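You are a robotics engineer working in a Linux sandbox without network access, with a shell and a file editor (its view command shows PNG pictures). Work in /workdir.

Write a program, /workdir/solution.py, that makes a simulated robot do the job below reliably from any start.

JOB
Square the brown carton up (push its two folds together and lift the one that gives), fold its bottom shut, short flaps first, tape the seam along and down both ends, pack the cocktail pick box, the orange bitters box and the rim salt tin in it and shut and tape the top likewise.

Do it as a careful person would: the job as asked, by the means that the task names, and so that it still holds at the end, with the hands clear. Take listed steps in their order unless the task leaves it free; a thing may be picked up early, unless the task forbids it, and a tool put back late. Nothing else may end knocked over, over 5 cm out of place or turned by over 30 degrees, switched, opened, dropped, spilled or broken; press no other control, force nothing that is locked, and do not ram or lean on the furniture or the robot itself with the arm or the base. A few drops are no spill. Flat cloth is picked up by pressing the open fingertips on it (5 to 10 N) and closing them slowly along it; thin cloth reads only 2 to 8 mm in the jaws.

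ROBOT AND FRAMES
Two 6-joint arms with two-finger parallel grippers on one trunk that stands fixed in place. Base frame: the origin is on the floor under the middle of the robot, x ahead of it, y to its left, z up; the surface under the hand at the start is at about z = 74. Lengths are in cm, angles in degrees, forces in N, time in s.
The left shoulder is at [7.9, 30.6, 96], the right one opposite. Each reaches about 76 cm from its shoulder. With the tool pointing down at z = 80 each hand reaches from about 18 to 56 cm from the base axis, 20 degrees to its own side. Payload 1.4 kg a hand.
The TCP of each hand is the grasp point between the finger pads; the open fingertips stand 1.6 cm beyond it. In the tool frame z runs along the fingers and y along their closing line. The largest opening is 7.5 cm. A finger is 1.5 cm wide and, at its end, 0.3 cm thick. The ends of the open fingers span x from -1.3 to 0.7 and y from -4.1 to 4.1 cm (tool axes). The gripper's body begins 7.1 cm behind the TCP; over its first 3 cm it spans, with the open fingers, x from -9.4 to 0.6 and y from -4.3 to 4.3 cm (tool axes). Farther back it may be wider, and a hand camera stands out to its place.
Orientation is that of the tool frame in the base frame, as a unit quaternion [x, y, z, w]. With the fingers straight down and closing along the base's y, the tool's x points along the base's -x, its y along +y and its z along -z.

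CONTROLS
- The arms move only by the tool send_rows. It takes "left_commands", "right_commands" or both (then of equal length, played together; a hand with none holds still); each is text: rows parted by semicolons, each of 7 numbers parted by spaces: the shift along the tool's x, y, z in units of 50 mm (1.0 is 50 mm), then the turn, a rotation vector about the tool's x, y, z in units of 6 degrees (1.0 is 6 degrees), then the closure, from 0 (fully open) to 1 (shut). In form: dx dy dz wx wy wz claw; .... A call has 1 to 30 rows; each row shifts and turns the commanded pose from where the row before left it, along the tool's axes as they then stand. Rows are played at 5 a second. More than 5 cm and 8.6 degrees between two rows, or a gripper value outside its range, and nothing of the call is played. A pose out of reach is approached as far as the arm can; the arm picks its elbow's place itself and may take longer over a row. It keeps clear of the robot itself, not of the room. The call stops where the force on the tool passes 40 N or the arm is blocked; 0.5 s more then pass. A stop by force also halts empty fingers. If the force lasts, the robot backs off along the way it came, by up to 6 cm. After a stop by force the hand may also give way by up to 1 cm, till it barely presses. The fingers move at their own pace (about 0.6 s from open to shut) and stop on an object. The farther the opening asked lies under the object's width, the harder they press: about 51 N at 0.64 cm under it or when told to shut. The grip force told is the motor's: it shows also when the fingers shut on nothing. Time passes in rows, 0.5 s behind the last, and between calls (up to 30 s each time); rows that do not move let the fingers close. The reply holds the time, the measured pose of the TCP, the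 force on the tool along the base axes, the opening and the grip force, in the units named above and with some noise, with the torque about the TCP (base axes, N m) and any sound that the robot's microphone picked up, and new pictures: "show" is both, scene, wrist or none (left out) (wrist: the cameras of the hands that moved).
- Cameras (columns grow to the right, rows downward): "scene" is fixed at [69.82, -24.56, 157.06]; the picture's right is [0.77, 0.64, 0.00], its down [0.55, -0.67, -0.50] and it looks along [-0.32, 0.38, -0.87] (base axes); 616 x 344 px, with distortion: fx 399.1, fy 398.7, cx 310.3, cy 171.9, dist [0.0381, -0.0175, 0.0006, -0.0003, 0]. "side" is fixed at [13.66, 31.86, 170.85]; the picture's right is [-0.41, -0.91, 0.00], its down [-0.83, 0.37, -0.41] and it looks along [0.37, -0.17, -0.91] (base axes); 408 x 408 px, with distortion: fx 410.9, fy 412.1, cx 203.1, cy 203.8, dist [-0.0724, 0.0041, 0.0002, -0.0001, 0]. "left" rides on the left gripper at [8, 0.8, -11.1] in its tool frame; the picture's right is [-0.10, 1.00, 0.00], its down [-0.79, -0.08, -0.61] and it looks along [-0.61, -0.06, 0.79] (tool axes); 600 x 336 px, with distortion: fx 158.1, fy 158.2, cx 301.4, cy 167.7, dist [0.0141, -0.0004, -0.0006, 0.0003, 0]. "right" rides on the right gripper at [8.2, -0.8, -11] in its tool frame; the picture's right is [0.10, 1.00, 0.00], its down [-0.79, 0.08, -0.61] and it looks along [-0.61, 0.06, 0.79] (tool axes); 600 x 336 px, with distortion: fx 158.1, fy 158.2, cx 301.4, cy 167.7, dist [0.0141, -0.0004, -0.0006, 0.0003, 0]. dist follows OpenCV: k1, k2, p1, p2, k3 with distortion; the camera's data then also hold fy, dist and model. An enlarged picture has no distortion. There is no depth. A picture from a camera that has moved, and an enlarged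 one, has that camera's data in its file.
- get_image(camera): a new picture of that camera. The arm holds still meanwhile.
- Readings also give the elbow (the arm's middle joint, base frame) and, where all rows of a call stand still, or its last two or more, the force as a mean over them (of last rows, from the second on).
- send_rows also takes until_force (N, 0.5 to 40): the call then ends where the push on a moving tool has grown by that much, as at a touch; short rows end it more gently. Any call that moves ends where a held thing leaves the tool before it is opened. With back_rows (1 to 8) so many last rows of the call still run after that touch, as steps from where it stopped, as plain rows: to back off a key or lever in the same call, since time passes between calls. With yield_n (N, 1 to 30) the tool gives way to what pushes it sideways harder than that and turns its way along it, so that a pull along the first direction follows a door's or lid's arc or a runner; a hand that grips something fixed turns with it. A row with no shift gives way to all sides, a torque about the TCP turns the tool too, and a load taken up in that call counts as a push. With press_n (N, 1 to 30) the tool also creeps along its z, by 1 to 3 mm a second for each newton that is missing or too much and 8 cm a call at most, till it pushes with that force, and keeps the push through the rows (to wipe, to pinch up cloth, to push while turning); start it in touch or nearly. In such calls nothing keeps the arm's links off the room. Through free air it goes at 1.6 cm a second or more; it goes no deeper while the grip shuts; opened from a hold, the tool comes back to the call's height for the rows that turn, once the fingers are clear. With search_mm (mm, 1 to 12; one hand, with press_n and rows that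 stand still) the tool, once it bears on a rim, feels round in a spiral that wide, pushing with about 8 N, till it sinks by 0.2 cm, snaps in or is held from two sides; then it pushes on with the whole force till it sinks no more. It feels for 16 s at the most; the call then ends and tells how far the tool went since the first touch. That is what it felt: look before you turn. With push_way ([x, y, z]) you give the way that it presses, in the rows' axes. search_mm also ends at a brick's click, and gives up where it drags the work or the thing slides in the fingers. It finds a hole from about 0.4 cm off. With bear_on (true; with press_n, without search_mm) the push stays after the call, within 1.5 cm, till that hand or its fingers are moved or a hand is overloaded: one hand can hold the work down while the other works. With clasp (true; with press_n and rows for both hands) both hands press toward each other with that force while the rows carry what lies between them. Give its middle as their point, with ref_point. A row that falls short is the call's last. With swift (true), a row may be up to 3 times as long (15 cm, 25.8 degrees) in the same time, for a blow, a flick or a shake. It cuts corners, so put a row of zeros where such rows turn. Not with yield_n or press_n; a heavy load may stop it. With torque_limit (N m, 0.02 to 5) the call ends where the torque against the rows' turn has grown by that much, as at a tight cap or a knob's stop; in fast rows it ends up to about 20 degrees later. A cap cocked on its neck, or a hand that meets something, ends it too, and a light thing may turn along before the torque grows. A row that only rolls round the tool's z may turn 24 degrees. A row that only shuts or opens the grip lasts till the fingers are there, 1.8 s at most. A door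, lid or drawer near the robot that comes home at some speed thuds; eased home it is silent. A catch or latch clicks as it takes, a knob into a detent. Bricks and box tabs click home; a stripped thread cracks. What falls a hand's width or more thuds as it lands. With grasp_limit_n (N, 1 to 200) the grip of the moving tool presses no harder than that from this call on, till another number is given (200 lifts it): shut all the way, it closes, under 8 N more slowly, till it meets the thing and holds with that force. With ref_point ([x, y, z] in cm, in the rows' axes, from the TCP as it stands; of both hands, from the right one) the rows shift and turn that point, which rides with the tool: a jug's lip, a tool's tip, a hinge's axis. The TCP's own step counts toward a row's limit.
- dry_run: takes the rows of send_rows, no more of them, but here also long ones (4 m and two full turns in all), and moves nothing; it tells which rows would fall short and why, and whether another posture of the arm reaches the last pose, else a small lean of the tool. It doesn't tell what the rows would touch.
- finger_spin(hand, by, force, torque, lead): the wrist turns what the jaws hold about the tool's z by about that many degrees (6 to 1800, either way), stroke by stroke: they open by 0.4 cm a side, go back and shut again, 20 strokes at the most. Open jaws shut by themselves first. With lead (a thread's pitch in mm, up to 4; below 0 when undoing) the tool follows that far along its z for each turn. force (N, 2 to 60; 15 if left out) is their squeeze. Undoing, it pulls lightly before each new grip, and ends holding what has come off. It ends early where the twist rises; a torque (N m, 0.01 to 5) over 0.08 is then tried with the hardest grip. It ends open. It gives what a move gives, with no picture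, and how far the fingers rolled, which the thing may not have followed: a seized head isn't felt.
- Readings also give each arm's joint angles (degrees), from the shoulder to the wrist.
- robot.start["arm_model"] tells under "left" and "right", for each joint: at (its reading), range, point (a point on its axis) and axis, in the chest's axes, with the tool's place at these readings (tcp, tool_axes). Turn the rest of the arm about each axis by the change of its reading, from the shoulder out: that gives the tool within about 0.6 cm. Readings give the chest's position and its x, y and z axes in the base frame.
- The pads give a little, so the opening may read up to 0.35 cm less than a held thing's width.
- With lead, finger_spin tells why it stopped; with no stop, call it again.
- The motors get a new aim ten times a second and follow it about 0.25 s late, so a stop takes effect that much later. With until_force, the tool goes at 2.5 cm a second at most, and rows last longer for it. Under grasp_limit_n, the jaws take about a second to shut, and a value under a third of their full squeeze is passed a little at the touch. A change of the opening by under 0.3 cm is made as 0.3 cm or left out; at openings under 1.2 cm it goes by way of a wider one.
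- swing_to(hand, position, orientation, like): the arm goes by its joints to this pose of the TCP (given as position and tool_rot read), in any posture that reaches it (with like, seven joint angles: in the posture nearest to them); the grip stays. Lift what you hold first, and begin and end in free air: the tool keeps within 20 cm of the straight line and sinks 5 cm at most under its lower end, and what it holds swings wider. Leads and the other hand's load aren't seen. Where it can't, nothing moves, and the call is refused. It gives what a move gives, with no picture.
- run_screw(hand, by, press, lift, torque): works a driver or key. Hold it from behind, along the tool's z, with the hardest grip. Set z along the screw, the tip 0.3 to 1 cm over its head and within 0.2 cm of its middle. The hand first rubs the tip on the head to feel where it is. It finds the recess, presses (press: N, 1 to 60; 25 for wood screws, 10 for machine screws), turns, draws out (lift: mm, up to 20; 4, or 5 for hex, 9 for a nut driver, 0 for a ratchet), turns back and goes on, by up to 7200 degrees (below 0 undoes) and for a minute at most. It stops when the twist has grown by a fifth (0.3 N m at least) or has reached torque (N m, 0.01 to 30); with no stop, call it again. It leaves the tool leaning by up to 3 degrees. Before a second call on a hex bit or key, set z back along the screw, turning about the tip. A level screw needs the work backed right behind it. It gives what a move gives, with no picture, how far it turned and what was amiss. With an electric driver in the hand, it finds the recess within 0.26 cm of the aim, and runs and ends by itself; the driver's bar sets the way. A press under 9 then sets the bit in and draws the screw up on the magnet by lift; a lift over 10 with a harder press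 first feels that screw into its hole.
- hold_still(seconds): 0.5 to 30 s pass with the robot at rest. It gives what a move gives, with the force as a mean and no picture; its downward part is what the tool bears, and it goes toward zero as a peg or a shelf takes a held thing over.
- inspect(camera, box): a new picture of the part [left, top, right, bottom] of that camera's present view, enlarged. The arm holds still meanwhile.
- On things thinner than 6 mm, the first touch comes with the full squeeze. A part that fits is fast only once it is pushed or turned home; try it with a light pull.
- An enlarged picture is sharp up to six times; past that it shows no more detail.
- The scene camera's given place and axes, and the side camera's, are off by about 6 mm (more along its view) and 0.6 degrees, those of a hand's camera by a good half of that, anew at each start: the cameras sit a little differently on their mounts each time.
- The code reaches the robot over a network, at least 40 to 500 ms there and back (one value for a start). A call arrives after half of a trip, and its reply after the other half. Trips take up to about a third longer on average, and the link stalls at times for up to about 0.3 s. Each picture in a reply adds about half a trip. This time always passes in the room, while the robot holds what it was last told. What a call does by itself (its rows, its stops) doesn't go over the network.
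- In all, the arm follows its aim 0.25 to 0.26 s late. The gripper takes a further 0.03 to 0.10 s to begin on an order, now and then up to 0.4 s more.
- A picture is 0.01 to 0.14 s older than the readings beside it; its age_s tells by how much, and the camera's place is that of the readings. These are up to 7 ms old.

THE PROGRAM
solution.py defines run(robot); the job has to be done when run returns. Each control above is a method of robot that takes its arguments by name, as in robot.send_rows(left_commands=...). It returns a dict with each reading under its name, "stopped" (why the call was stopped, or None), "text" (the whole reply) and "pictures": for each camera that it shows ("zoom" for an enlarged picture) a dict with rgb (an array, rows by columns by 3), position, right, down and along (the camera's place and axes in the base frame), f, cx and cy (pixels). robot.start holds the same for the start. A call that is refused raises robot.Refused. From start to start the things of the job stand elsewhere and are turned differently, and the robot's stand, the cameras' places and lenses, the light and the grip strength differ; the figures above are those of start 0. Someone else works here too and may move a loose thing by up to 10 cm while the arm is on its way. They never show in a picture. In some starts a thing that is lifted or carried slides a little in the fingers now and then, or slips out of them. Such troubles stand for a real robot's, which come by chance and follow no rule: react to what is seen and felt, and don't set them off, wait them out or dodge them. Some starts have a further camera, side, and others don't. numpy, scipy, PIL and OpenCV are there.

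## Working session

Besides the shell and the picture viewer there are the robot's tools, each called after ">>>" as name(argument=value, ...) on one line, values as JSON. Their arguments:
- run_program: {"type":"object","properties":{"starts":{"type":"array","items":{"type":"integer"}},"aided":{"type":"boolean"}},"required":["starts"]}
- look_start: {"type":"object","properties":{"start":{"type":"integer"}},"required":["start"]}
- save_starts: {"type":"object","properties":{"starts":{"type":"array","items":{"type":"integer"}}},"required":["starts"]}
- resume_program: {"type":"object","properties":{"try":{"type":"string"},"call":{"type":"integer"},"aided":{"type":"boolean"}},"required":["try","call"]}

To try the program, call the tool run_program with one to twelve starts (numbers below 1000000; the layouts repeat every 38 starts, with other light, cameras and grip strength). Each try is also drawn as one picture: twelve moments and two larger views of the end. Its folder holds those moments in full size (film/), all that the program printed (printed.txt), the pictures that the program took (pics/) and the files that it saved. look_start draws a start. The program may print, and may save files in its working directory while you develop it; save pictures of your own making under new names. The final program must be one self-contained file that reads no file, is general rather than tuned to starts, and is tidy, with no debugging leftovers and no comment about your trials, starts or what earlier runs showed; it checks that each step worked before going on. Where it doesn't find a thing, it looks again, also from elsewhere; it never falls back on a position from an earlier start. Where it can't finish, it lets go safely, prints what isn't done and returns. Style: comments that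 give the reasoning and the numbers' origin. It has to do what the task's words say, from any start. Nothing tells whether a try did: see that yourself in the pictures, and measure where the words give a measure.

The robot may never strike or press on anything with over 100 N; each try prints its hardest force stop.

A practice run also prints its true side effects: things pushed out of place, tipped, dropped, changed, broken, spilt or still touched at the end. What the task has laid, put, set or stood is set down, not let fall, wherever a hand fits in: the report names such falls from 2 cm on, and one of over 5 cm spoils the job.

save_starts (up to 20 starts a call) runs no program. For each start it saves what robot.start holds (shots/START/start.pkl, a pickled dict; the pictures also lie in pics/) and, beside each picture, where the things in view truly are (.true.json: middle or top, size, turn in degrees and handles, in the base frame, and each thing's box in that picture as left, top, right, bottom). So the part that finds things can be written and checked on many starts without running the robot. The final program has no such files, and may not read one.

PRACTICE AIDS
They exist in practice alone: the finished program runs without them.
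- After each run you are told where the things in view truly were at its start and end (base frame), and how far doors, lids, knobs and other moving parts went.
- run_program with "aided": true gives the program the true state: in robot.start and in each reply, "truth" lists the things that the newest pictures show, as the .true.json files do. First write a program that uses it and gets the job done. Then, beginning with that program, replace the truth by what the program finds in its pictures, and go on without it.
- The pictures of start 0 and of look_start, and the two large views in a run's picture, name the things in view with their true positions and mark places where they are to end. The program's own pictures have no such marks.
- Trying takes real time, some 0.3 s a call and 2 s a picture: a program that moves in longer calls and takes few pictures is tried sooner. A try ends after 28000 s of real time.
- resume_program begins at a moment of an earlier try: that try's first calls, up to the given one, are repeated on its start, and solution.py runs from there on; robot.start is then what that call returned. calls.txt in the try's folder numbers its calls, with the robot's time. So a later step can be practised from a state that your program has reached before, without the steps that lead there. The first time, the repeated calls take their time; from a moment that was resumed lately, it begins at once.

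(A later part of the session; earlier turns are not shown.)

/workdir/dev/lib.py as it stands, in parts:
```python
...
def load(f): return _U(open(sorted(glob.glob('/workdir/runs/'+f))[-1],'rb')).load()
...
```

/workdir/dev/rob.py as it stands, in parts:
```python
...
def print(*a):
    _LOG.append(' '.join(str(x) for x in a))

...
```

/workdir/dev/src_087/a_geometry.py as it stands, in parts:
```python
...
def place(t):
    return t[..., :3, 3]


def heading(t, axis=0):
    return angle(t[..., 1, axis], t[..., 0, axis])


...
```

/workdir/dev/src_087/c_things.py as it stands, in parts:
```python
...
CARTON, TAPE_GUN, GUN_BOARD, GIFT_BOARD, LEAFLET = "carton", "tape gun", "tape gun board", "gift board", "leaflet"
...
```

```bash
cd /workdir/src && cat f_rig.py g_bench.py
```

```text
# ---------------------------------------------------------------- the robot

class Blocked(Trouble):
    """A move was cut short."""


class Rig:
    """The robot, commanded by true postures and by the forces that its hands are to exert."""

    def __init__(self, robot):
        self.robot, self.reply, self.heard = robot, robot.start, ""
        self.arms = {hand: Arm(hand, FAULTS) for hand in HANDS}
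        self.seats = {camera: np.zeros(6) for camera in ("scene", "side") if camera in robot.start["pictures"]}
        self.width = {hand: WIDE for hand in HANDS}
        self.command, self.aim, self.borne = {}, {}, {hand: [] for hand in HANDS}
        self.take_up()
        self.doubtful = set()

    def read(self, hand):
        """The motors' angles."""
        turn = Rotation.from_quat(self.reply[hand + "_tool_rot"]).as_matrix()
        return Arm(hand).joints(pose(self.reply[hand + "_position"], turn))

    def posture(self, hand):
        return self.read(hand) + self.arms[hand].misreading(self.read(hand))

    def tool(self, hand):
        return self.arms[hand].tool(self.posture(hand))

    def opening(self, hand):
        return self.reply[hand + "_width"]

    def force(self, hand):
        return vec(*self.reply[hand + "_ft_force"])

    def take_up(self, hands=HANDS):
        """After a stop, the robot's commanded pose is where the hand is."""
        for hand in hands:
            self.command[hand], self.aim[hand] = self.read(hand), self.posture(hand)

    def mend_command(self, hand):
        """A hand that rests off its aim in free air shows that a stop has left its command elsewhere."""
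        miss = inv(self.arms[hand].tool(self.aim[hand])) @ self.tool(hand)
        if norm(place(miss)) < .4 and norm(rotvec(miss)) < 3:
            self.doubtful.discard(hand)
        if hand in self.doubtful:
            note('mend', hand, place(miss), rotvec(miss))
            self.command[hand] = self.command[hand] + self.posture(hand) - self.aim[hand]
            self.move({hand: [self.aim[hand]]})

    def recalibrate(self, faults, seats):
        self.arms, self.seats = {hand: Arm(hand, faults[hand]) for hand in HANDS}, seats
        self.aim = {hand: self.posture(hand) for hand in HANDS}

    def view(self, camera, reply=None):
        picture = (reply or self.robot.get_image(camera=camera))["pictures"][camera]
        stance = {hand: (self.read(hand), self.opening(hand)) for hand in HANDS}
        return View(camera, picture, stance).settle(self.arms, self.seats)

    def move(self, paths, speed=8., loads=None, widths=None, rest=1, **options):
        """Take the hands through their postures in step, at up to speed cm/s, then rest for some rows.

        loads gives a hand's (point on the tool, force) pairs, and widths its opening; forces and
        openings may differ from posture to posture. The soft joints are led by what they will give.
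        """
        orders = {}
        for hand, q in paths.items():
            arm, q = self.arms[hand], np.array(q)
            torques = arm.torques(q, [(6, *load) for load in (loads or {}).get(hand, []) + self.borne[hand]])
            motors = np.clip(q - arm.misreading(q) + torques * (SOFTNESS + arm.flex), LOW + 1, HIGH - 1)
            order = np.column_stack([motors, np.zeros(len(q)) + (widths or {}).get(hand, self.width[hand])])
            orders[hand] = np.vstack([order] + rest * [order[-1]])
        self.drive(orders, speed, options)
        self.aim.update({hand: np.array(q[-1]) for hand, q in paths.items()})

    def drive(self, orders, speed, options):
        """Play tables of the motors' angles and the jaws' opening."""
        orders = paced({hand: np.vstack([[*self.command[hand], self.width[hand]], order]) for hand, order in orders.items()}, speed)
        for hand, order in orders.items():
            self.command[hand], self.width[hand] = order[-1, :6], order[-1, 6]
        for done in range(0, max(map(len, orders.values())) - 1, 30):
            text = {hand + "_commands": ";".join(" ".join(f"{v:.6f}" for v in row) for row in rows_of(hand, order[done:done + 31]))
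                    for hand, order in orders.items()}
            if reason := self.send(**text, **options):
                self.take_up(orders)
                if "left the tool" in reason and not any(self.borne[hand] for hand in orders if f"{hand} hand" in reason):
                    # Card that merely slides between the fingers counts as lost, too.
                    done += int(re.search(r"\d+|$", reason)[0] or 1)
                    self.drive({hand: order[done:] for hand, order in orders.items()}, speed, options)
                    return
                self.doubtful.update(orders)
                raise Blocked(reason)

    def send(self, **arguments):
        """Returns why the call was cut short, if it was."""
        try:
            self.reply = self.robot.send_rows(**arguments)
        except self.robot.Refused as refusal:
            return str(refusal)
        self.heard += str(self.reply.get("heard", ""))
        return " ".join(str(value) for key, value in self.reply.items() if value and (key == "stopped" or "out of reach" in key))


def rows_of(hand, order):
    tools = Arm(hand).tool(order[:, :6])
    steps = inv(tools[:-1]) @ tools[1:]
    return np.column_stack([place(steps) / 5, rotvec(steps) / 6, np.clip(1 - order[1:, 6] / WIDE, 0, 1)])


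def paced(orders, speed):
    """The orders, cut into rows of a fifth of a second at that speed, none longer than the robot allows (5 cm, 8.6 degrees)."""
    effort = 0
    for hand, order in orders.items():
        # A degree at the shoulder moves the hand by about 0.6 cm, one at the wrist by about 0.3 cm.
        swing = norm(np.diff(order, axis=0) * (.6, .6, .45, .35, .35, .3, 0))
        effort = np.maximum(effort, np.maximum(swing, 5 * norm(rows_of(hand, order)[:, :3])))
    counts = np.ceil(effort * 5 / speed + 1e-6)
    times = np.concatenate([[0]] + [k + np.arange(1, n + 1) / n for k, n in enumerate(counts)])
    while True:
        cut = {hand: np.column_stack([np.interp(times, range(len(order)), column) for column in order.T]) for hand, order in orders.items()}
        rows = np.array([rows_of(*item) for item in cut.items()])
        long = np.flatnonzero(((norm(rows[..., :3]) > .98) | (norm(rows[..., 3:6]) > 1.4)).any(0))
        if not len(long):
            return cut
        times = np.insert(times, long + 1, (times[long] + times[long + 1]) / 2)


# ---------------------------------------------------------------- the workbench

# Drawn back over their shoulders, the arms hide little of the table.
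PARKED = vec(-8, -25, 112, 62, 0, 0)
# The room that a ball likes to have: little at a fingertip, whose place is known best.
ROOM = np.concatenate([np.full((PART_OF < 4).sum(), 2.), np.clip(.3 + .1 * norm(HAND[:, :3] - TIP), 0, 1.5)])
GUARDED = RADII + .7 * (PART_OF < 5)  # the robot stops its links well short of the other arm's
STEPS = np.s_
ENOUGH = .2  # the least share of the room and the leeway it likes with which a move is made
FAIR = .45  # with this share, no better place for the work is looked for


def aligned_to(x, z):
    """The turn that takes a tool's x and z to these directions."""
    return pose(r=np.column_stack([x, np.cross(z, x), z]))


DOWN = aligned_to(-EX, -EZ)


def any_way(tilts):
    """Turns of the tool, with its axis so far from straight down."""
    toward, tilt, roll = choices(range(0, 360, 30), tilts, range(0, 360, 30))
    return rz(toward) @ ry(tilt) @ rz(roll) @ DOWN


def table_of(steps):
    """A list over steps of poses over options, as one table [option, step]."""
    return np.stack(np.broadcast_arrays(*steps), -3).reshape(-1, len(steps), 4, 4)


class Stroke:
    """The ways in which a hand might do its part of a step, in the frame of the thing it works on.

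    tools[option, step] are the hand's poses, and for each step there is the thing's model, the
    jaws' opening and the force that the point touch exerts. So many balls of each finger as
    touching says may meet the thing and the table. liking ranks options that all have room.
    grasps numbers the options by how the hand holds the thing, and lines by the line in which it
    pushes, which two hands must share. With slack, the hand may come that much nearer.
    """

    def __init__(self, tools, scenes, widths=0., forces=(0, 0, 0), touch=TIP, touching=2, liking=0., cargo=NOTHING,
                 grasps=0, lines=0, slack=0.):
        options, steps = tools.shape[:2]
        self.widths, self.forces = np.zeros(steps) + widths, np.zeros((steps, 3)) + forces
        self.scenes, self.touch, self.cargo, self.slack = scenes, touch, cargo, slack
        self.shy = np.ones(len(RADII) + len(cargo), bool)
        self.shy[len(RADII):] = False
        for finger in (6, 7):
            self.shy[np.flatnonzero(PART_OF == finger)[:touching]] = False
        mine = np.flatnonzero(PART_OF >= 4)
        merit = np.ones(options)
        for step in np.random.default_rng(0).permutation(steps):
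            left = merit > ENOUGH
            room = gaps(at(tools[left, step], hand_balls(self.widths[step])), scenes[step]) - HAND[:, 3] + slack
            through = room.min(1) < -.8  # more than the balls stand out from the real finger
            merit[left] = np.minimum(merit[left], (room / ROOM[mine])[:, self.shy[mine]].min(1)) * ~through
        keep = merit > ENOUGH
        self.tools, self.merit, self.liking = tools[keep], merit[keep], (np.zeros(options) + liking)[keep]
        self.grasps, self.lines = (np.zeros(options, int) + grasps)[keep], (np.zeros(options) + lines)[keep]


class Plan:
    """One option of a stroke, for one arm, with the thing in the given frame (or frames, step by step)."""

    def __init__(self, hand, stroke, option, frames, merit, liking, balls):
        self.hand, self.stroke, self.tools, self.merit = hand, stroke, stroke.tools[option], merit
        self.frames, self.grasp, self.line = np.broadcast_to(frames, self.tools.shape), stroke.grasps[option], stroke.lines[option]
        self.liking, self.balls, self.radii = liking, balls, np.append(GUARDED, stroke.cargo[:, 3])
        self.extra_force = np.zeros(3)

    def forces(self):
        return (self.frames[:, :3, :3] @ self.stroke.forces[..., None])[..., 0] + self.extra_force


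def liked(result):
    merit, plans = result
    return merit + sum(plan.liking for plan in plans)


def best_pair(plans, others):
    """The best two plans, for different hands, that can be played together, and their merit."""
    if len(plans) > len(others):
        merit, pair = best_pair(others, plans)
        return merit, pair[::-1]
    best = -1, -1, ()
    if plans:
        balls = np.array([other.balls for other in others], np.float32)
        merits, likings, lines = np.array([(other.merit, other.liking, other.line) for other in others]).T
        for plan in plans:
            hopeful = np.flatnonzero((np.minimum(plan.merit, merits) + plan.liking + likings > best[0] + .02) & (lines == plan.line))
            if len(hopeful):
                apart = gap_between(plan.balls, plan.radii, balls[hopeful], others[0].radii).min(1)
                merit = np.minimum(np.minimum(plan.merit, merits[hopeful]), (apart - 1) / 2.5)
                score = np.where(merit > ENOUGH, merit + plan.liking + likings[hopeful], -1)
                if score.max() > best[0]:
                    best = score.max(), merit[score.argmax()], (plan, others[hopeful[score.argmax()]])
    return best[1:]


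class Bench:
    """What stands where, and how the hands move among it."""

    def __init__(self, rig):
        self.rig, self.random = rig, np.random.default_rng(0)
        self.poses, self.models, self.walls, self.off_table = {}, dict(MODELS), [], []
        self.cargo, self.held, self.packed = {hand: NOTHING for hand in HANDS}, {}, {}
        self.folds, self.side, self.homes = dict(opening=2, upper=OPEN, lower=OPEN), 1, {}
        self.snags = []  # how a hand was turned to its work when that failed; such turns are liked less

    def solids(self, *left_out):
        return [part for name, t in self.poses.items() if name not in left_out for part in moved(t, self.models[name])]

    def body(self, hand):
        return Body(self.rig.arms[hand], self.rig.opening(hand), self.cargo[hand])

    def plans(self, hand, stroke, frames, things=(CARTON,), most=120):
        """The stroke's options that the arm can follow, best first. The things are those it works with."""
        arm = self.rig.arms[hand]
        frames = np.broadcast_to(frames, stroke.tools.shape[1:])
        some = np.unique(np.linspace(0, len(frames) - 1, 6).round().astype(int))
        options = np.arange(len(stroke.tools))
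        liking = stroke.liking - sum(.15 * (norm(stroke.tools[:, 0, :3, :3] - snag).max(1) < .3) for snag in self.snags)
        for step in some[[0, -1]]:
            options = options[arm.leeway(arm.joints(frames[step] @ stroke.tools[options, step])) > 8 * ENOUGH]
        q = arm.joints(frames @ stroke.tools[options])
        merit = np.minimum(stroke.merit[options], arm.leeway(q).min(1) / 8)
        merit[(np.abs(np.diff(q, axis=1)) > 40).any((1, 2))] = 0
        picks = np.argsort(-merit - liking[options] - .3 * (options * .618 % 1))  # mixed, so as not to be all alike
        picks = picks[merit[picks] > ENOUGH][:most]
        if not len(picks):
            return []
        q, options = q[picks], options[picks]
        body = Body(arm, stroke.widths[some], stroke.cargo)
        balls = body.balls(q[:, some])
        room = gaps(balls, self.solids(*things) + self.walls + CEILING)
        room[..., stroke.shy] = np.minimum(room, balls[..., 2] - TABLE)[..., stroke.shy]
        for i in {0, len(some) // 2, len(some) - 1}:
            thing, links = moved(frames[some[i]], stroke.scenes[some[i]]), body.part < 4
            slack = 3 * stroke.slack  # the links' balls are coarser than the hand's
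            room[:, i, links] = np.minimum(room[:, i, links], gaps(balls[:, i, links], thing) + slack)
        room = (room - body.radii) / np.append(ROOM, np.ones(len(stroke.cargo)))
        merit = np.minimum.reduce([merit[picks], room[..., body.part > 0].min((1, 2)), own_gap(body, balls).min(1) / 2.5])
        if stroke.forces.any():  # the robot judges the postures that it is told, not those that it takes
            led = q + arm.torques(q, [(6, stroke.touch, (frames[:, :3, :3] @ stroke.forces[..., None])[..., 0])]) * (SOFTNESS + arm.flex)
            told = own_gap(Body(arm), Body(arm).balls(led[:, norm(stroke.forces).argmax()]))
            merit = np.minimum.reduce([merit, (arm.leeway(led).min(1) + 3) / 8, told / 2])
        return [Plan(hand, stroke, options[i], frames, merit[i], liking[options[i]], balls[i])
                for i in np.argsort(-merit - liking[options]) if merit[i] > ENOUGH]

    def room(self, hand):
        """The function that tells how far the arm keeps, in a posture, from the room, from itself and from the other arm."""
        body, other = self.body(hand), self.body(OTHER[hand])
        there, solids = other.balls(self.rig.aim[OTHER[hand]]), self.solids() + self.walls + TABLE_TOP + CEILING

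        def room(q):
            balls = body.balls(q)
            return np.stack([(gaps(balls, solids) - body.radii)[..., body.part > 0].min(-1), own_gap(body, balls) + 1,
                             gap_between(balls, body.radii, there, other.radii)], -1)
        return room

    def go(self, hand, goal, speed=22.):
        if np.abs(goal - self.rig.aim[hand]).max() < .05:
            return
        for wanted in (3, 2, 1.5):
            if path := route(self.rig.aim[hand], goal, self.room(hand), wanted, self.random):
                break
        else:
            raise Trouble(f"the {hand} arm finds no free way")
        self.rig.move({hand: np.repeat(path[1:], 2, 0)}, speed)  # a row's pause at each bend
        self.rig.mend_command(hand)

    def grip(self, widths, **options):
        widths = {hand: width for hand, width in widths.items() if abs(width - self.rig.width[hand]) > .01}
        if widths:
            self.rig.move({hand: [self.rig.aim[hand]] for hand in widths}, widths=widths, rest=4, **options)

    def postures(self, plan):
        return self.rig.arms[plan.hand].joints(plan.frames @ plan.tools)

    def lag(self, plan, step):
        """The way from the hand's working point to where the plan has it at that step."""
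        return at(plan.frames[step] @ plan.tools[step], plan.stroke.touch) - at(self.rig.tool(plan.hand), plan.stroke.touch)

    def stand_by(self, hand, plan=None):
        """Draw the arm back, out of the plan's way, with its camera toward the carton as far as may be."""
        toward = angle(*(place(self.poses[CARTON]) - MOUNT[hand])[1::-1])
        lean, turn = choices((0, 25, 45), np.arange(0, 130, 10) * (1 if hand == LEFT else -1))
        q = PARKED + np.outer(toward - PARKED[0] + turn, (1, 0, 0, 0, 0, 0)) + np.outer(lean, (0, 1, -.5, 0, 0, 0))
        q = q[self.rig.arms[hand].leeway(q) > 5]
        body, room = self.body(hand), self.room(hand)(q).min(1)
        if plan:
            room = np.minimum(room, gap_between(body.balls(q)[:, None], body.radii, plan.balls, plan.radii).min(1) / 2)
        self.go(hand, q[np.minimum(room, 3.5).argmax()])

    def draw_back(self):
        for hand in 2 * HANDS:  # either may be in the other's way
            with contextlib.suppress(Trouble):
                self.stand_by(hand)

    def back_out(self, hands):
        """Withdraw the hands along their fingers; together, or one would shove what is between them."""
        paths = {}
        for hand in hands:
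            arm, body = self.rig.arms[hand], self.body(hand)
            q = arm.joints(self.rig.tool(hand) @ shift(0, 0, -np.arange(9.)))
            free = np.cumprod((arm.leeway(q[1:]) > 0) & (own_gap(body, body.balls(q[1:])) > 0))
            paths[hand] = q[np.cumsum(free)]
        with contextlib.suppress(Blocked):
            self.grip({hand: 5 for hand in hands if hand not in self.held and .2 < self.rig.width[hand] < 5})
            self.rig.move(paths, 5)

    def snagged(self, plans):
        self.snags += [plan.tools[0, :3, :3] for plan in plans]

    @contextlib.contextmanager
    def attempt(self, plans):
        """For moves whose outcome is looked at afterward: if one is cut short, the hands draw back."""
        try:
            yield
        except Blocked as reason:
            note('BLOCKED', reason, ctruth())
            self.snagged(plans)
            self.back_out([plan.hand for plan in plans])
            self.draw_back()

    def clear_way(self, plan):
        other = self.body(OTHER[plan.hand])
        if gap_between(plan.balls, plan.radii, other.balls(self.rig.aim[other.arm.hand]), other.radii).min() < 5:
            self.stand_by(other.arm.hand, plan)

    def ready(self, *plans):
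        """Bring the hands to the beginnings of their plans, and an idle hand out of the way."""
        self.grip({plan.hand: plan.stroke.widths[0] for plan in plans if plan.stroke.widths[0] < self.rig.width[plan.hand]})
        self.clear_way(plans[0])
        for plan in plans:
            self.go(plan.hand, self.postures(plan)[0])
        self.grip({plan.hand: plan.stroke.widths[0] for plan in plans})

    def play(self, plans, part=STEPS[1:], speed=5., **options):
        """Play that part of the plans' steps."""
        self.rig.move({plan.hand: self.postures(plan)[part] for plan in plans}, speed,
                      {plan.hand: [(plan.stroke.touch, plan.forces()[part])] for plan in plans},
                      {plan.hand: plan.stroke.widths[part] for plan in plans}, **options)

    def follow(self, plans, part):
        """Play the steps one by one against an unknown resistance. The wrists give 1 cm to about 2.5 N.

        Returns how far a hand was off its way at the most.
        """
        plans, most = [copy.copy(plan) for plan in plans], 0
        for step in np.arange(len(plans[0].tools))[part]:
            self.play(plans, [step], rest=0)
            note('follow', step, *[vec(norm(self.lag(plan, step)), norm(plan.extra_force)) for plan in plans], ctruth())
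            for plan in plans:
                lag = self.lag(plan, step)
                plan.extra_force, most = plan.extra_force + 2 * lag, max(most, norm(lag))
                if norm(plan.extra_force) > 14:
                    raise Blocked(f"the {plan.hand} hand is held back")
        return most
```

```bash
cd /workdir/dev && ./A 087_start156 625 665 220 | tail -30; echo; ./A 087_start160 686 712 220 | tail -20; cat ./A | head -30
```

```text
630 heard rip snap rip
642 edge 0 [-0.1 0.3 -0.3]
643 [True np.True_ True True] [0.1 1.1 0.3] |C 49.1 9.1 79.2 y -47.0 t 90 W - b - - - - t 90 90 90 90
644 heard rip snap rip snap
652 MISHAP Blocked"row 1 row 1: the arm cant take that pose from this posture; short by 0.0 cm and 3.0 degrees" drive:807 < move:788 < grip:1018 < let_go:2122 < set_down:2130 < tape_seam:2400
660 FAIL within_reach:2189 < lay_out:2388 < tape_seam:2397 < persist:2529 < job:2641 < main:2649 KeyErrortape gun

687 look [7.6 6.4] [-0. -0.1] 92.65 0.6 |C 46.0 2.7 79.2 y -39.0 t 90 W 88 b - - - - t 90 90 90 90
687 tape ratio 1.76 scene side left right
687 tape ratio 1.75 scene side left right
687 tape ratio 1.95 left
690 tape ratio 1.64 right
690 == s10 put the tape gun back 1861s cpu 123
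690 take tape gun 1.00 right
695 locate tape gun 0.86 1 0.7
702 MISHAP Blockedstopped in row 2 right hand: the force on the tool passed its limit at 41 N the readings are from after the stop; the commanded pose is now the measured one drive:807 < move:788 < let_go:2121 < set_down
709 FAIL put_gun_back:2411 < persist:2529 < job:2641 < main:2649 KeyErrortape gun
#!/bin/bash
# A run from to [width] [f]: compact aided log
awk -v a=$2 -v b=$3 '$1+0>=a && $1+0<=b' /workdir/runs/$1/log.txt | sed -E 's/err \[[^]]*\] //; s/\[\] *//; s/\.\]/]/g; s/[(),'"'"']//g; s/array|np\.float64//g; s/  +/ /g; s/\[ /[/g; s/ \]/]/g; s/ \[left right\]//' | grep -v "${5:-follow}\|heard rip$\|heard rip rip\|^[0-9]* *$\|mend\|look \[[0-9. ]\{1,4\}\] \[[-0. 123]*\]" | cut -c1-${4:-150}
```

```bash
cd /workdir/dev && ./A 087_start158 400 450 200 | tail -30; echo; ./A 087_start162 398 432 200 | tail -30; echo; ./A 087_start126 260 303 200 | tail -30
```

```text
400 |C 42.2 -3.1 89.6 y -41.0 t 180 W 88 b 90 - 90 90 t 0 0 1 1
401 |C 45.9 0.7 79.6 y -44.0 t 83 W 88 b 90 - 90 90 t 0 0 1 1
407 look [8.9 1.9] [0.5 0.1] 92.11 0.6 |C 47.7 2.7 79.2 y -43.0 t 90 W 88 b 90 91 90 90 t 0 0 1 1
407 == s5 pack the cocktail pick box 1006s cpu 63
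407 position 0.30 0.62 [40.3 4.] -154 136
407 carry it 1.00
416 |C 47.9 2.9 79.3 y -43.0 t 90 W 88 b 90 90 90 90 t 0 0 1 1
418 |C 37.2 10.5 81.2 y 26.0 t 92 W 88 b 90 90 90 90 t 0 0 1 1
424 look [8.6 0.8] [0.1 -0.3] 92.63 0.6 |C 37.3 10.6 79.2 y 27.0 t 90 W 88 b 90 90 90 90 t 0 0 1 1
424 take cocktail pick box 0.70 left
430 locate cocktail pick box 0.92 1 0.0
434 MISHAP Blockedstopped in row 8 left hand: the held thing left the tool; the commanded pose is now the measured one drive:807 < move:788 < take:2105 < lower_in:2479 < put_in:2501
442 locate cocktail pick box 0.67 1 1.1
446 position -1 0.20 False
446 MISHAP Troublethe cocktail pick box lies too close to the carton within_reach:2194 < lower_in:2477 < put_in:2501
450 position -1 0.20 False
450 MISHAP Troublethe cocktail pick box lies too close to the carton within_reach:2194 < lower_in:2477 < put_in:2501

402 look [8.7 3.2] [-0.5 -0.5] 92.26 0.8 |C 46.5 11.5 79.2 y -44.0 t 90 W 88 b 90 90 90 90 t 0 0 1 0
402 == s5 pack the cocktail pick box 1003s cpu 45
402 position -1 0.65 [42. 5] -154 136
402 carry it 1.00
411 |C 46.7 11.6 79.3 y -44.0 t 90 W 88 b 90 90 90 90 t 0 0 1 0
413 |C 38.8 11.8 80.6 y 26.0 t 90 W 88 b 90 90 90 90 t 0 0 1 0
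419 look [9.3 3.3] [0.2 0.2] 92.16 0.7 |C 39.2 12.0 79.2 y 26.0 t 90 W 88 b 90 90 90 90 t 0 0 1 0
419 take cocktail pick box 0.72 left
425 locate cocktail pick box 0.57 3 -0.6
425 MISHAP Troublethe hands cannot get at the cocktail pick box reach_for:2079 < lower_in:2478 < put_in:2501
431 position -1 0.20 False
431 MISHAP Troublethe cocktail pick box lies too close to the carton within_reach:2194 < lower_in:2477 < put_in:2501

262 look [8.1 9.8 8.3 8.1 9.8 8.3] [1.1 -0.2] 87.50 [52] 0.3 |C 36.6 19.7 86.6 y 21.0 t 90 W 87 b 93 92 52 53 t 0 0 1 0
262 == s3 tape the bottom 637s cpu 30
262 fetch tape gun -1 0.91 [-18. -4. -0.9] 40.00000000000002
262 take tape gun 1.00 right
269 locate tape gun 0.62 1 -0.4
282 locate tape gun 0.69 1 -0.3
282 position -1 0.20 False
282 fetch tape gun -1 0.56 [-6. 4. 0] 0.0
282 take tape gun 1.00 right
288 locate tape gun 0.67 1 -0.5
301 locate tape gun 0.61 1 -0.6
301 position -1 0.20 False
301 position -1 0.20 False
301 MISHAP Troublethere is no room for taping lay_out:2391 < tape_seam:2397
```

```bash
cd /workdir/dev && grep -n "" /workdir/runs/087_start160/calls.txt | sed -n '694,704p' | cut -c1-260; grep "^69[0-9]\|^70[0-9]" /workdir/runs/087_start160/log.txt | cut -c1-400; ls /workdir/runs/087_start160 | head -40; cat W; cat full.py
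```

```text
694:694 1429.5 s get_image
695:695 1429.7 s get_image
696:696 1431.0 s send_rows
697:697 1433.1 s send_rows
698:698 1435.1 s send_rows
699:699 1437.3 s send_rows
700:700 1439.6 s send_rows
701:701 1442.2 s send_rows
702:702 1443.4 s send_rows
703:703 1444.6 s send_rows
704:704 1447.7 s send_rows
690 tape ratio 1.64 right
690 == s10 put the tape gun back 1861s cpu 123
690 take tape gun 1.00 right
695 locate tape gun 0.86 1 err [-0.1  0.6  0. ] 0.7
702 MISHAP Blocked('stopped in row 2 (right hand): the force on the tool passed its limit at 41 N (the readings are from after the stop); the commanded pose is now the measured one') drive:807 < move:788 < let_go:2121 < set_down:2130 < transfer:2160 < put_gun_back:2413
704 mend right [ 1.5 -0.2  0.4] [-0.4  3.8 -0.1]
709 look [6.3] [ 0.  -0.1] 92.59 [] err [-0.3  0.3  0. ] 0.5 |C 46.0 2.7 79.2 y -39.0 t 90 W 88 b - - - - t 90 90 90 90
709 FAIL put_gun_back:2411 < persist:2529 < job:2641 < main:2649 KeyError('tape gun')
calls.pkl
calls.txt
cp_at113_113.pkl
cp_at135_135.pkl
cp_at162_162.pkl
cp_at208_208.pkl
cp_at233_233.pkl
cp_at311_311.pkl
cp_at380_380.pkl
cp_at395_395.pkl
cp_at409_409.pkl
cp_at452_452.pkl
cp_at477_477.pkl
cp_at502_502.pkl
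cp_at526_526.pkl
cp_at555_555.pkl
cp_at595_595.pkl
cp_at618_618.pkl
cp_at98_98.pkl
cp_s0_0.pkl
cp_s10_690.pkl
cp_s1_65.pkl
cp_s2_98.pkl
cp_s3_270.pkl
cp_s4_380.pkl
cp_s5_409.pkl
cp_s6_452.pkl
cp_s7_477.pkl
cp_s8_502.pkl
cp_s9_618.pkl
end.pkl
film
film.png
log.txt
pics
printed.txt
solution.py
views.pkl
#!/bin/bash
# W run from to: log without flap truth
/workdir/dev/G $1 400 | awk -v a=$2 -v b=$3 '$1+0>=a && $1+0<=b' | sed -E 's/ b [-0-9 ]+ t [-0-9 ]+$//; s/\[\] //; s/y None t None //' | grep -v "look \[[0-9. ]\{2,4\}\] \[[-0. 1]*\]" | cut -c1-120
def main(bench): job(bench)
```

```bash
cd /workdir/dev && cat lib.py | head -120; cat build.py | head -120
```

```text
import glob as _g,os,sys,time
os.environ['OMP_NUM_THREADS']='1';os.environ['OPENBLAS_NUM_THREADS']='1'
from common import truth,start,save,grid,loadpic,ortho,pickle,json,glob
for _f in sorted(_g.glob('/workdir/src/*.py')): exec(compile(open(_f).read(),_f,'exec'))
np.set_printoptions(precision=2,suppress=True,linewidth=200)
class Fake:
    def __init__(s,n): s.start=start(n)
FLAT=moved(LYING,carton_model(2))
def trueposes(T):
    P={};T=dict(T)
    if 'red tape gun' in T: T['tape gun']=T['red tape gun']
    if 'brown carton back wall' in T:
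        c=T['brown carton back wall'];a=c['axis'];yaw=T['brown carton']['yaw']+90 if 'brown carton' in T else angle(-a[1],-a[0])
        P[CARTON]=shift(*c['centre'][:2],74)@rz(yaw)@shift(0,7.5,0)
    for k in MODELS:
        if k in T: P[k]=pose(T[k]['centre'])@rz(T[k]['yaw']+90*(k=='tape gun board'))
    return P
def show(v,model,others=(),sc=1.5,reach=.4):
    im=cv2.resize(v.rgb.clip(0,255).astype(np.uint8),None,fx=sc,fy=sc,interpolation=cv2.INTER_CUBIC)
    o=Outline(v,model,others);a=o.pixels.copy();o.match(reach)
    for p,q,f,s in zip(a,o.pixels,o.found,o.scale):
        ok=f and norm(p-q)/s<.2
        cv2.circle(im,tuple(np.int32((p+.5)*sc).tolist()),1,(0,255,0) if ok else (255,0,255),-1)
    return im
class _U(pickle.Unpickler):
    def persistent_load(s,k): return globals().get(k)
def load(f): return _U(open(sorted(glob.glob('/workdir/runs/'+f))[-1],'rb')).load()
def views(run):
    V=load(run+'/views.pkl')
    for v in V:
        v.rgb=(cv2.imdecode(v.rgb,1) if v.rgb.ndim<3 else v.rgb).astype(np.float32);soft=cv2.GaussianBlur(v.rgb,(0,0),.8)+6;v.chroma=-1.5*np.diff(soft)/soft.sum(-1,keepdims=True)
    return V
def note(*a): print(*a)
def sv(n):
    D,poses,faults,seats,T,E=pickle.load(open(f'/tmp/sv{n}.pkl','rb'));V=[]
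    for d in D: v=View.__new__(View);v.__dict__.update(d);v.stance={h:s[::2] for h,s in v.stance.items()};V.append(v)
    b=Bench(Rig(Fake(n%38)));b.rig.recalibrate({h:np.delete(f,12) for h,f in faults.items()},seats);b.poses=poses;b.models[CARTON]=FLAT
    return b,V,T,E
def crop(v,P,half,size=300,model=None):
    u=v.project(P);r=half*v.focus[0]/dot(P-place(v.eye),v.eye[:3,2]);k=size/2/r
    M=np.array([[k,0,size/2-k*u[0]],[0,k,size/2-k*u[1]]]);im=cv2.warpAffine(v.rgb.clip(0,255).astype(np.uint8),M,(size,size),flags=cv2.INTER_CUBIC)
    for sh,t in model or []:
        if not hasattr(sh,'points'): sh=Shape(sh.half,CARD,sh.round)
        for p in v.project(at(t,sh.points)): cv2.circle(im,tuple(np.int32(np.round(M@[*p,1])).tolist()),1,(0,255,255),-1)
    return im
ALL=sorted(int(f[14:-4]) for f in glob.glob("/workdir/dev/b[0-9]*.pkl"))
def bench(n):
    P,W,O,F=pickle.load(open(f'/workdir/dev/b{n}.pkl','rb'));b=Bench(Rig(Fake(n)));b.rig.recalibrate(F,b.rig.seats)
    P[CARTON]=P[CARTON]@shift(0,-7.5,0);b.poses=P;b.models[CARTON]=FLAT;b.walls=[(Shape(h),t) for h,t in W];b.off_table=[(Shape(h),t) for h,t in O];b.rig.aim={h:PARKED for h in HANDS}
    return b
class Dummy:
    def hold_still(s,**k): pass
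def dry(n):
    """bench whose moves only update the aims"""
    global look
    b=bench(n);r=b.rig;r.robot=Dummy();set_carton(b,b.poses[CARTON]@LYING)
    def move(paths,speed=8,loads=None,widths=None,rest=1,**o):
        for h,q in paths.items(): r.aim[h]=np.array(q)[-1];r.width[h]=float(np.ravel((widths or {}).get(h,r.width[h]))[-1])
    r.move=move;r.opening=lambda h:r.width[h];r.posture=lambda h:r.aim[h]
    G=globals();G['look']=lambda *a,**k:None;G['locate']=G['feel_gun']=G['look'];G['holds']=lambda *a:True
    return b
def top(b,extra=(),plans=(),sc=3.2):
    im=np.full((int(130*sc),int(160*sc),3),255,np.uint8)
    P=lambda p:np.int32(np.stack([(80-p[...,1])*sc,(105-p[...,0])*sc],-1))
    def draw(model,c):
        for sh,t in model:
            if sh.round: pts=np.array([(sh.half[0]*cos(a),sh.half[0]*sin(a),z*sh.half[2]) for a in range(0,360,20) for z in (-1,1)])
            else: pts=np.array(list(itertools.product((-1,1),repeat=3)))*sh.half
            cv2.polylines(im,[cv2.convexHull(P(at(t,pts)))],True,c,1)
    draw(TRUNK,(0,0,0));draw(b.walls,(0,0,255));draw(b.off_table,(0,160,0));draw(b.solids(),(180,100,0));draw(extra,(255,0,0))
    for pl in plans:
        for p,r in zip(pl.balls[len(pl.balls)//2],pl.radii): cv2.circle(im,tuple(P(p).tolist()),int(r*sc),(120,120,120),1)
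    for h in HANDS: cv2.circle(im,tuple(P(MOUNT[h]).tolist()),4,(0,0,0),-1)
    return im
def ctruth(): return ''
def why(b,hand,q):
    body,o=b.body(hand),b.body(OTHER[hand]);B=body.balls(q);d={k:moved(t,b.models[k]) for k,t in b.poses.items()};d.update(walls=b.walls,table=TABLE_TOP,ceil=CEILING)
    r={k:(gaps(B,m)-body.radii)[body.part>0].min() for k,m in d.items()};r['own']=own_gap(body,B)+1;r['other']=gap_between(B,body.radii,o.balls(b.rig.aim[o.arm.hand]),o.radii)
    return np.int32(q),{k:round(float(v),1) for k,v in r.items() if v<4}
_go=Bench.go
def go_(s,hand,goal,*a,**k):
    try: _go(s,hand,goal,*a,**k)
    except Trouble:
        print(hand,'from',*why(s,hand,s.rig.aim[hand]),'to',*why(s,hand,goal));raise
Bench.go=go_
def drify(b):
    r=b.rig;r.robot=Dummy()
    def move(paths,speed=8,loads=None,widths=None,rest=1,**o):
        for h,q in paths.items(): r.aim[h]=np.array(q)[-1];r.width[h]=float(np.ravel((widths or {}).get(h,r.width[h]))[-1])
    r.move=move;r.opening=lambda h:r.width[h];r.posture=lambda h:r.aim[h]
    G=globals();G['look']=G['locate']=lambda *a,**k:None;G['holds']=lambda *a:True;G['fit']=lambda *a:(0,1,0);G['terr']=lambda *a:""
    return b
"""build.py exp.py [rundir call]: glue the parts into solution.py; with rundir and call, embed the aims of that moment"""
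import sys,pickle,base64
parts=['kin.py','rob.py']+sys.argv[1].split(',')
state=None
if len(sys.argv)>2:
    log=pickle.load(open(f'/workdir/runs/{sys.argv[2]}/log.pkl','rb'))
    e=[e for e in log if e['n']==int(sys.argv[3])][-1]
    state={k:e[k] for k in ('n','aim','grip','mem')}
s='\n'.join(open('/workdir/dev/'+p).read() for p in parts)
s+=f'''
import base64
STATE=pickle.loads(base64.b64decode({base64.b64encode(pickle.dumps(state))!r}))
def run(robot):
    g=Rig(robot,STATE)
    g.cams=dict(robot.start['pictures'])
    try:
        if STATE:
            for c in ('scene','side'): g.cams[c]=g.look(c)
        main(g)
    finally:
        g.dump()
'''
open('/workdir/solution.py','w').write(s)
```

```bash
cd /workdir/dev && cat B; cat mk.py 2>/dev/null | head -150; ls
```

```text
#!/usr/bin/env python3
"""B exp.py [run checkpoint]: src + hook + exp -> solution.py"""
import sys,glob,base64
s=''.join(open(f).read() for f in sorted(glob.glob('/workdir/src/*.py')))+open('/workdir/dev/hook.py').read()
state,call=None,0
if len(sys.argv)>2:
    f=sorted(glob.glob(f'/workdir/runs/{sys.argv[2]}*/cp_{sys.argv[3]}_*.pkl'))[-1];state=base64.b64encode(open(f,'rb').read());call=int(f[:-4].split('_')[-1]);print(f)
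s+=f'STATE={state!r}\nCALL={call}\nFROM={(sys.argv[3] if state else None)!r}\n'+open('/workdir/dev/'+sys.argv[1]).read()
compile(s,'s','exec');open('/workdir/solution.py','w').write(s)
A
B
C
D
F
G
K
L
R
S
U
V
W
X
Y
a.py
b.py
b0.pkl
b1.pkl
b10.pkl
b11.pkl
b12.pkl
b13.pkl
b14.pkl
b15.pkl
b16.pkl
b17.pkl
b18.pkl
b19.pkl
b2.pkl
b20.pkl
b21.pkl
b22.pkl
b23.pkl
b24.pkl
b25.pkl
b26.pkl
b27.pkl
b28.pkl
b29.pkl
b3.pkl
b30.pkl
b31.pkl
b32.pkl
b33.pkl
b34.pkl
b35.pkl
b36.pkl
b37.pkl
b4.pkl
b5.pkl
b6.pkl
b7.pkl
b8.pkl
b9.pkl
build.py
cal0.py
cal1.py
cal2.py
cal3.py
cal4.py
chk.py
col.py
common.py
e1.py
e10.py
e11.py
e12.py
e13.py
e14.py
e14h.txt
e15.py
e16.py
e2.py
e3.py
e4.py
e5.py
e6.py
e7.py
e8.py
e9.py
e_.py
e_tmp.py
ed.py
f0.txt
full.py
hook.py
j1.py
keep.py
kin.py
lay.py
lib.py
one_tape.py
ov.py
pics.py
rob.py
s1.py
s2.py
src_059
src_066
src_072
src_078
src_079
src_080
src_082
src_086
src_087
src_old
t0.py
t1.py
t10.py
t11.py
t12.py
t13.py
t14.py
t15.py
t16.py
t17.py
t18.py
t19.py
t2.py
t20.py
t21.py
t22.py
t23.py
t3.py
t30.py
t31.py
t32.py
t33.py
t34.py
t35.py
t36.py
t37.py
t38.py
t39.py
t4.py
t40.py
t41.py
t42.py
t43.py
t44.py
t45.py
t46.py
t47.py
t5.py
t50.py
t51.py
t52.py
t53.py
t54.py
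t55.py
t56.py
t57.py
t58.py
t59.py
t6.py
t60.py
t61.py
t62.py
t63.py
t64.py
t7.py
t8.py
t9.py
w1.py
w10.py
w11.py
w12.py
w13.py
w14.py
w2.py
w3.py
w4.py
w5.py
w6.py
w7.py
w8.py
w9.py
x1.py
y1.py
y2.py
z1.py
z2.py
z3.py
```

```bash
cd /workdir/dev && cat > t70.py <<'E'
from lib import *
for r in ('087_start160/cp_s10_*.pkl','087_start156/cp_s9_*.pkl'):
    b=load(r)
    for k,t in {**b.poses,'home':b.homes[TAPE_GUN]}.items(): print(k,place(t),heading(t))
c=pickle.load(open('/workdir/runs/087_start160/calls.pkl','rb'));print(type(c),len(c));print(str(c[-12])[:1500])
E
python3 t70.py; cat /workdir/runs/087_start160/printed.txt | tail -5 | cut -c1-300
```

```text
carton [41.06 -3.06 79.23] 51.10026360971669
leaflet [76.01  8.1  74.  ] -6.000000000000001
tape gun board [ 41.01 -34.36  74.45] 4.393382081351318
gift board [49.23 43.03 74.45] 60.42266049526207
tape gun [ 42.1  -34.53  77.8 ] 49.24128686955808
home [ 40.9  -33.87  77.8 ] 5.00933949142338
carton [38.12  5.87 79.23] -10.152258300779721
leaflet [ 69.04 -14.29  74.  ] 17.000000000000004
tape gun board [ 39.28 -43.46  74.45] 177.75197196497322
gift board [52.03 31.51 74.45] 160.45142774576863
tape gun [ 39.38 -43.02  77.8 ] 38.261087620702725
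home [ 39.11 -42.93  77.8 ] -1.375482898622251
<class 'tuple'> 2Traceback (most recent call last):
  File "/workdir/dev/t70.py", line 5, in <module>
    c=pickle.load(open('/workdir/runs/087_start160/calls.pkl','rb'));print(type(c),len(c));print(str(c[-12])[:1500])
                                                                                                     ~^^^^^
IndexError: tuple index out of range
```

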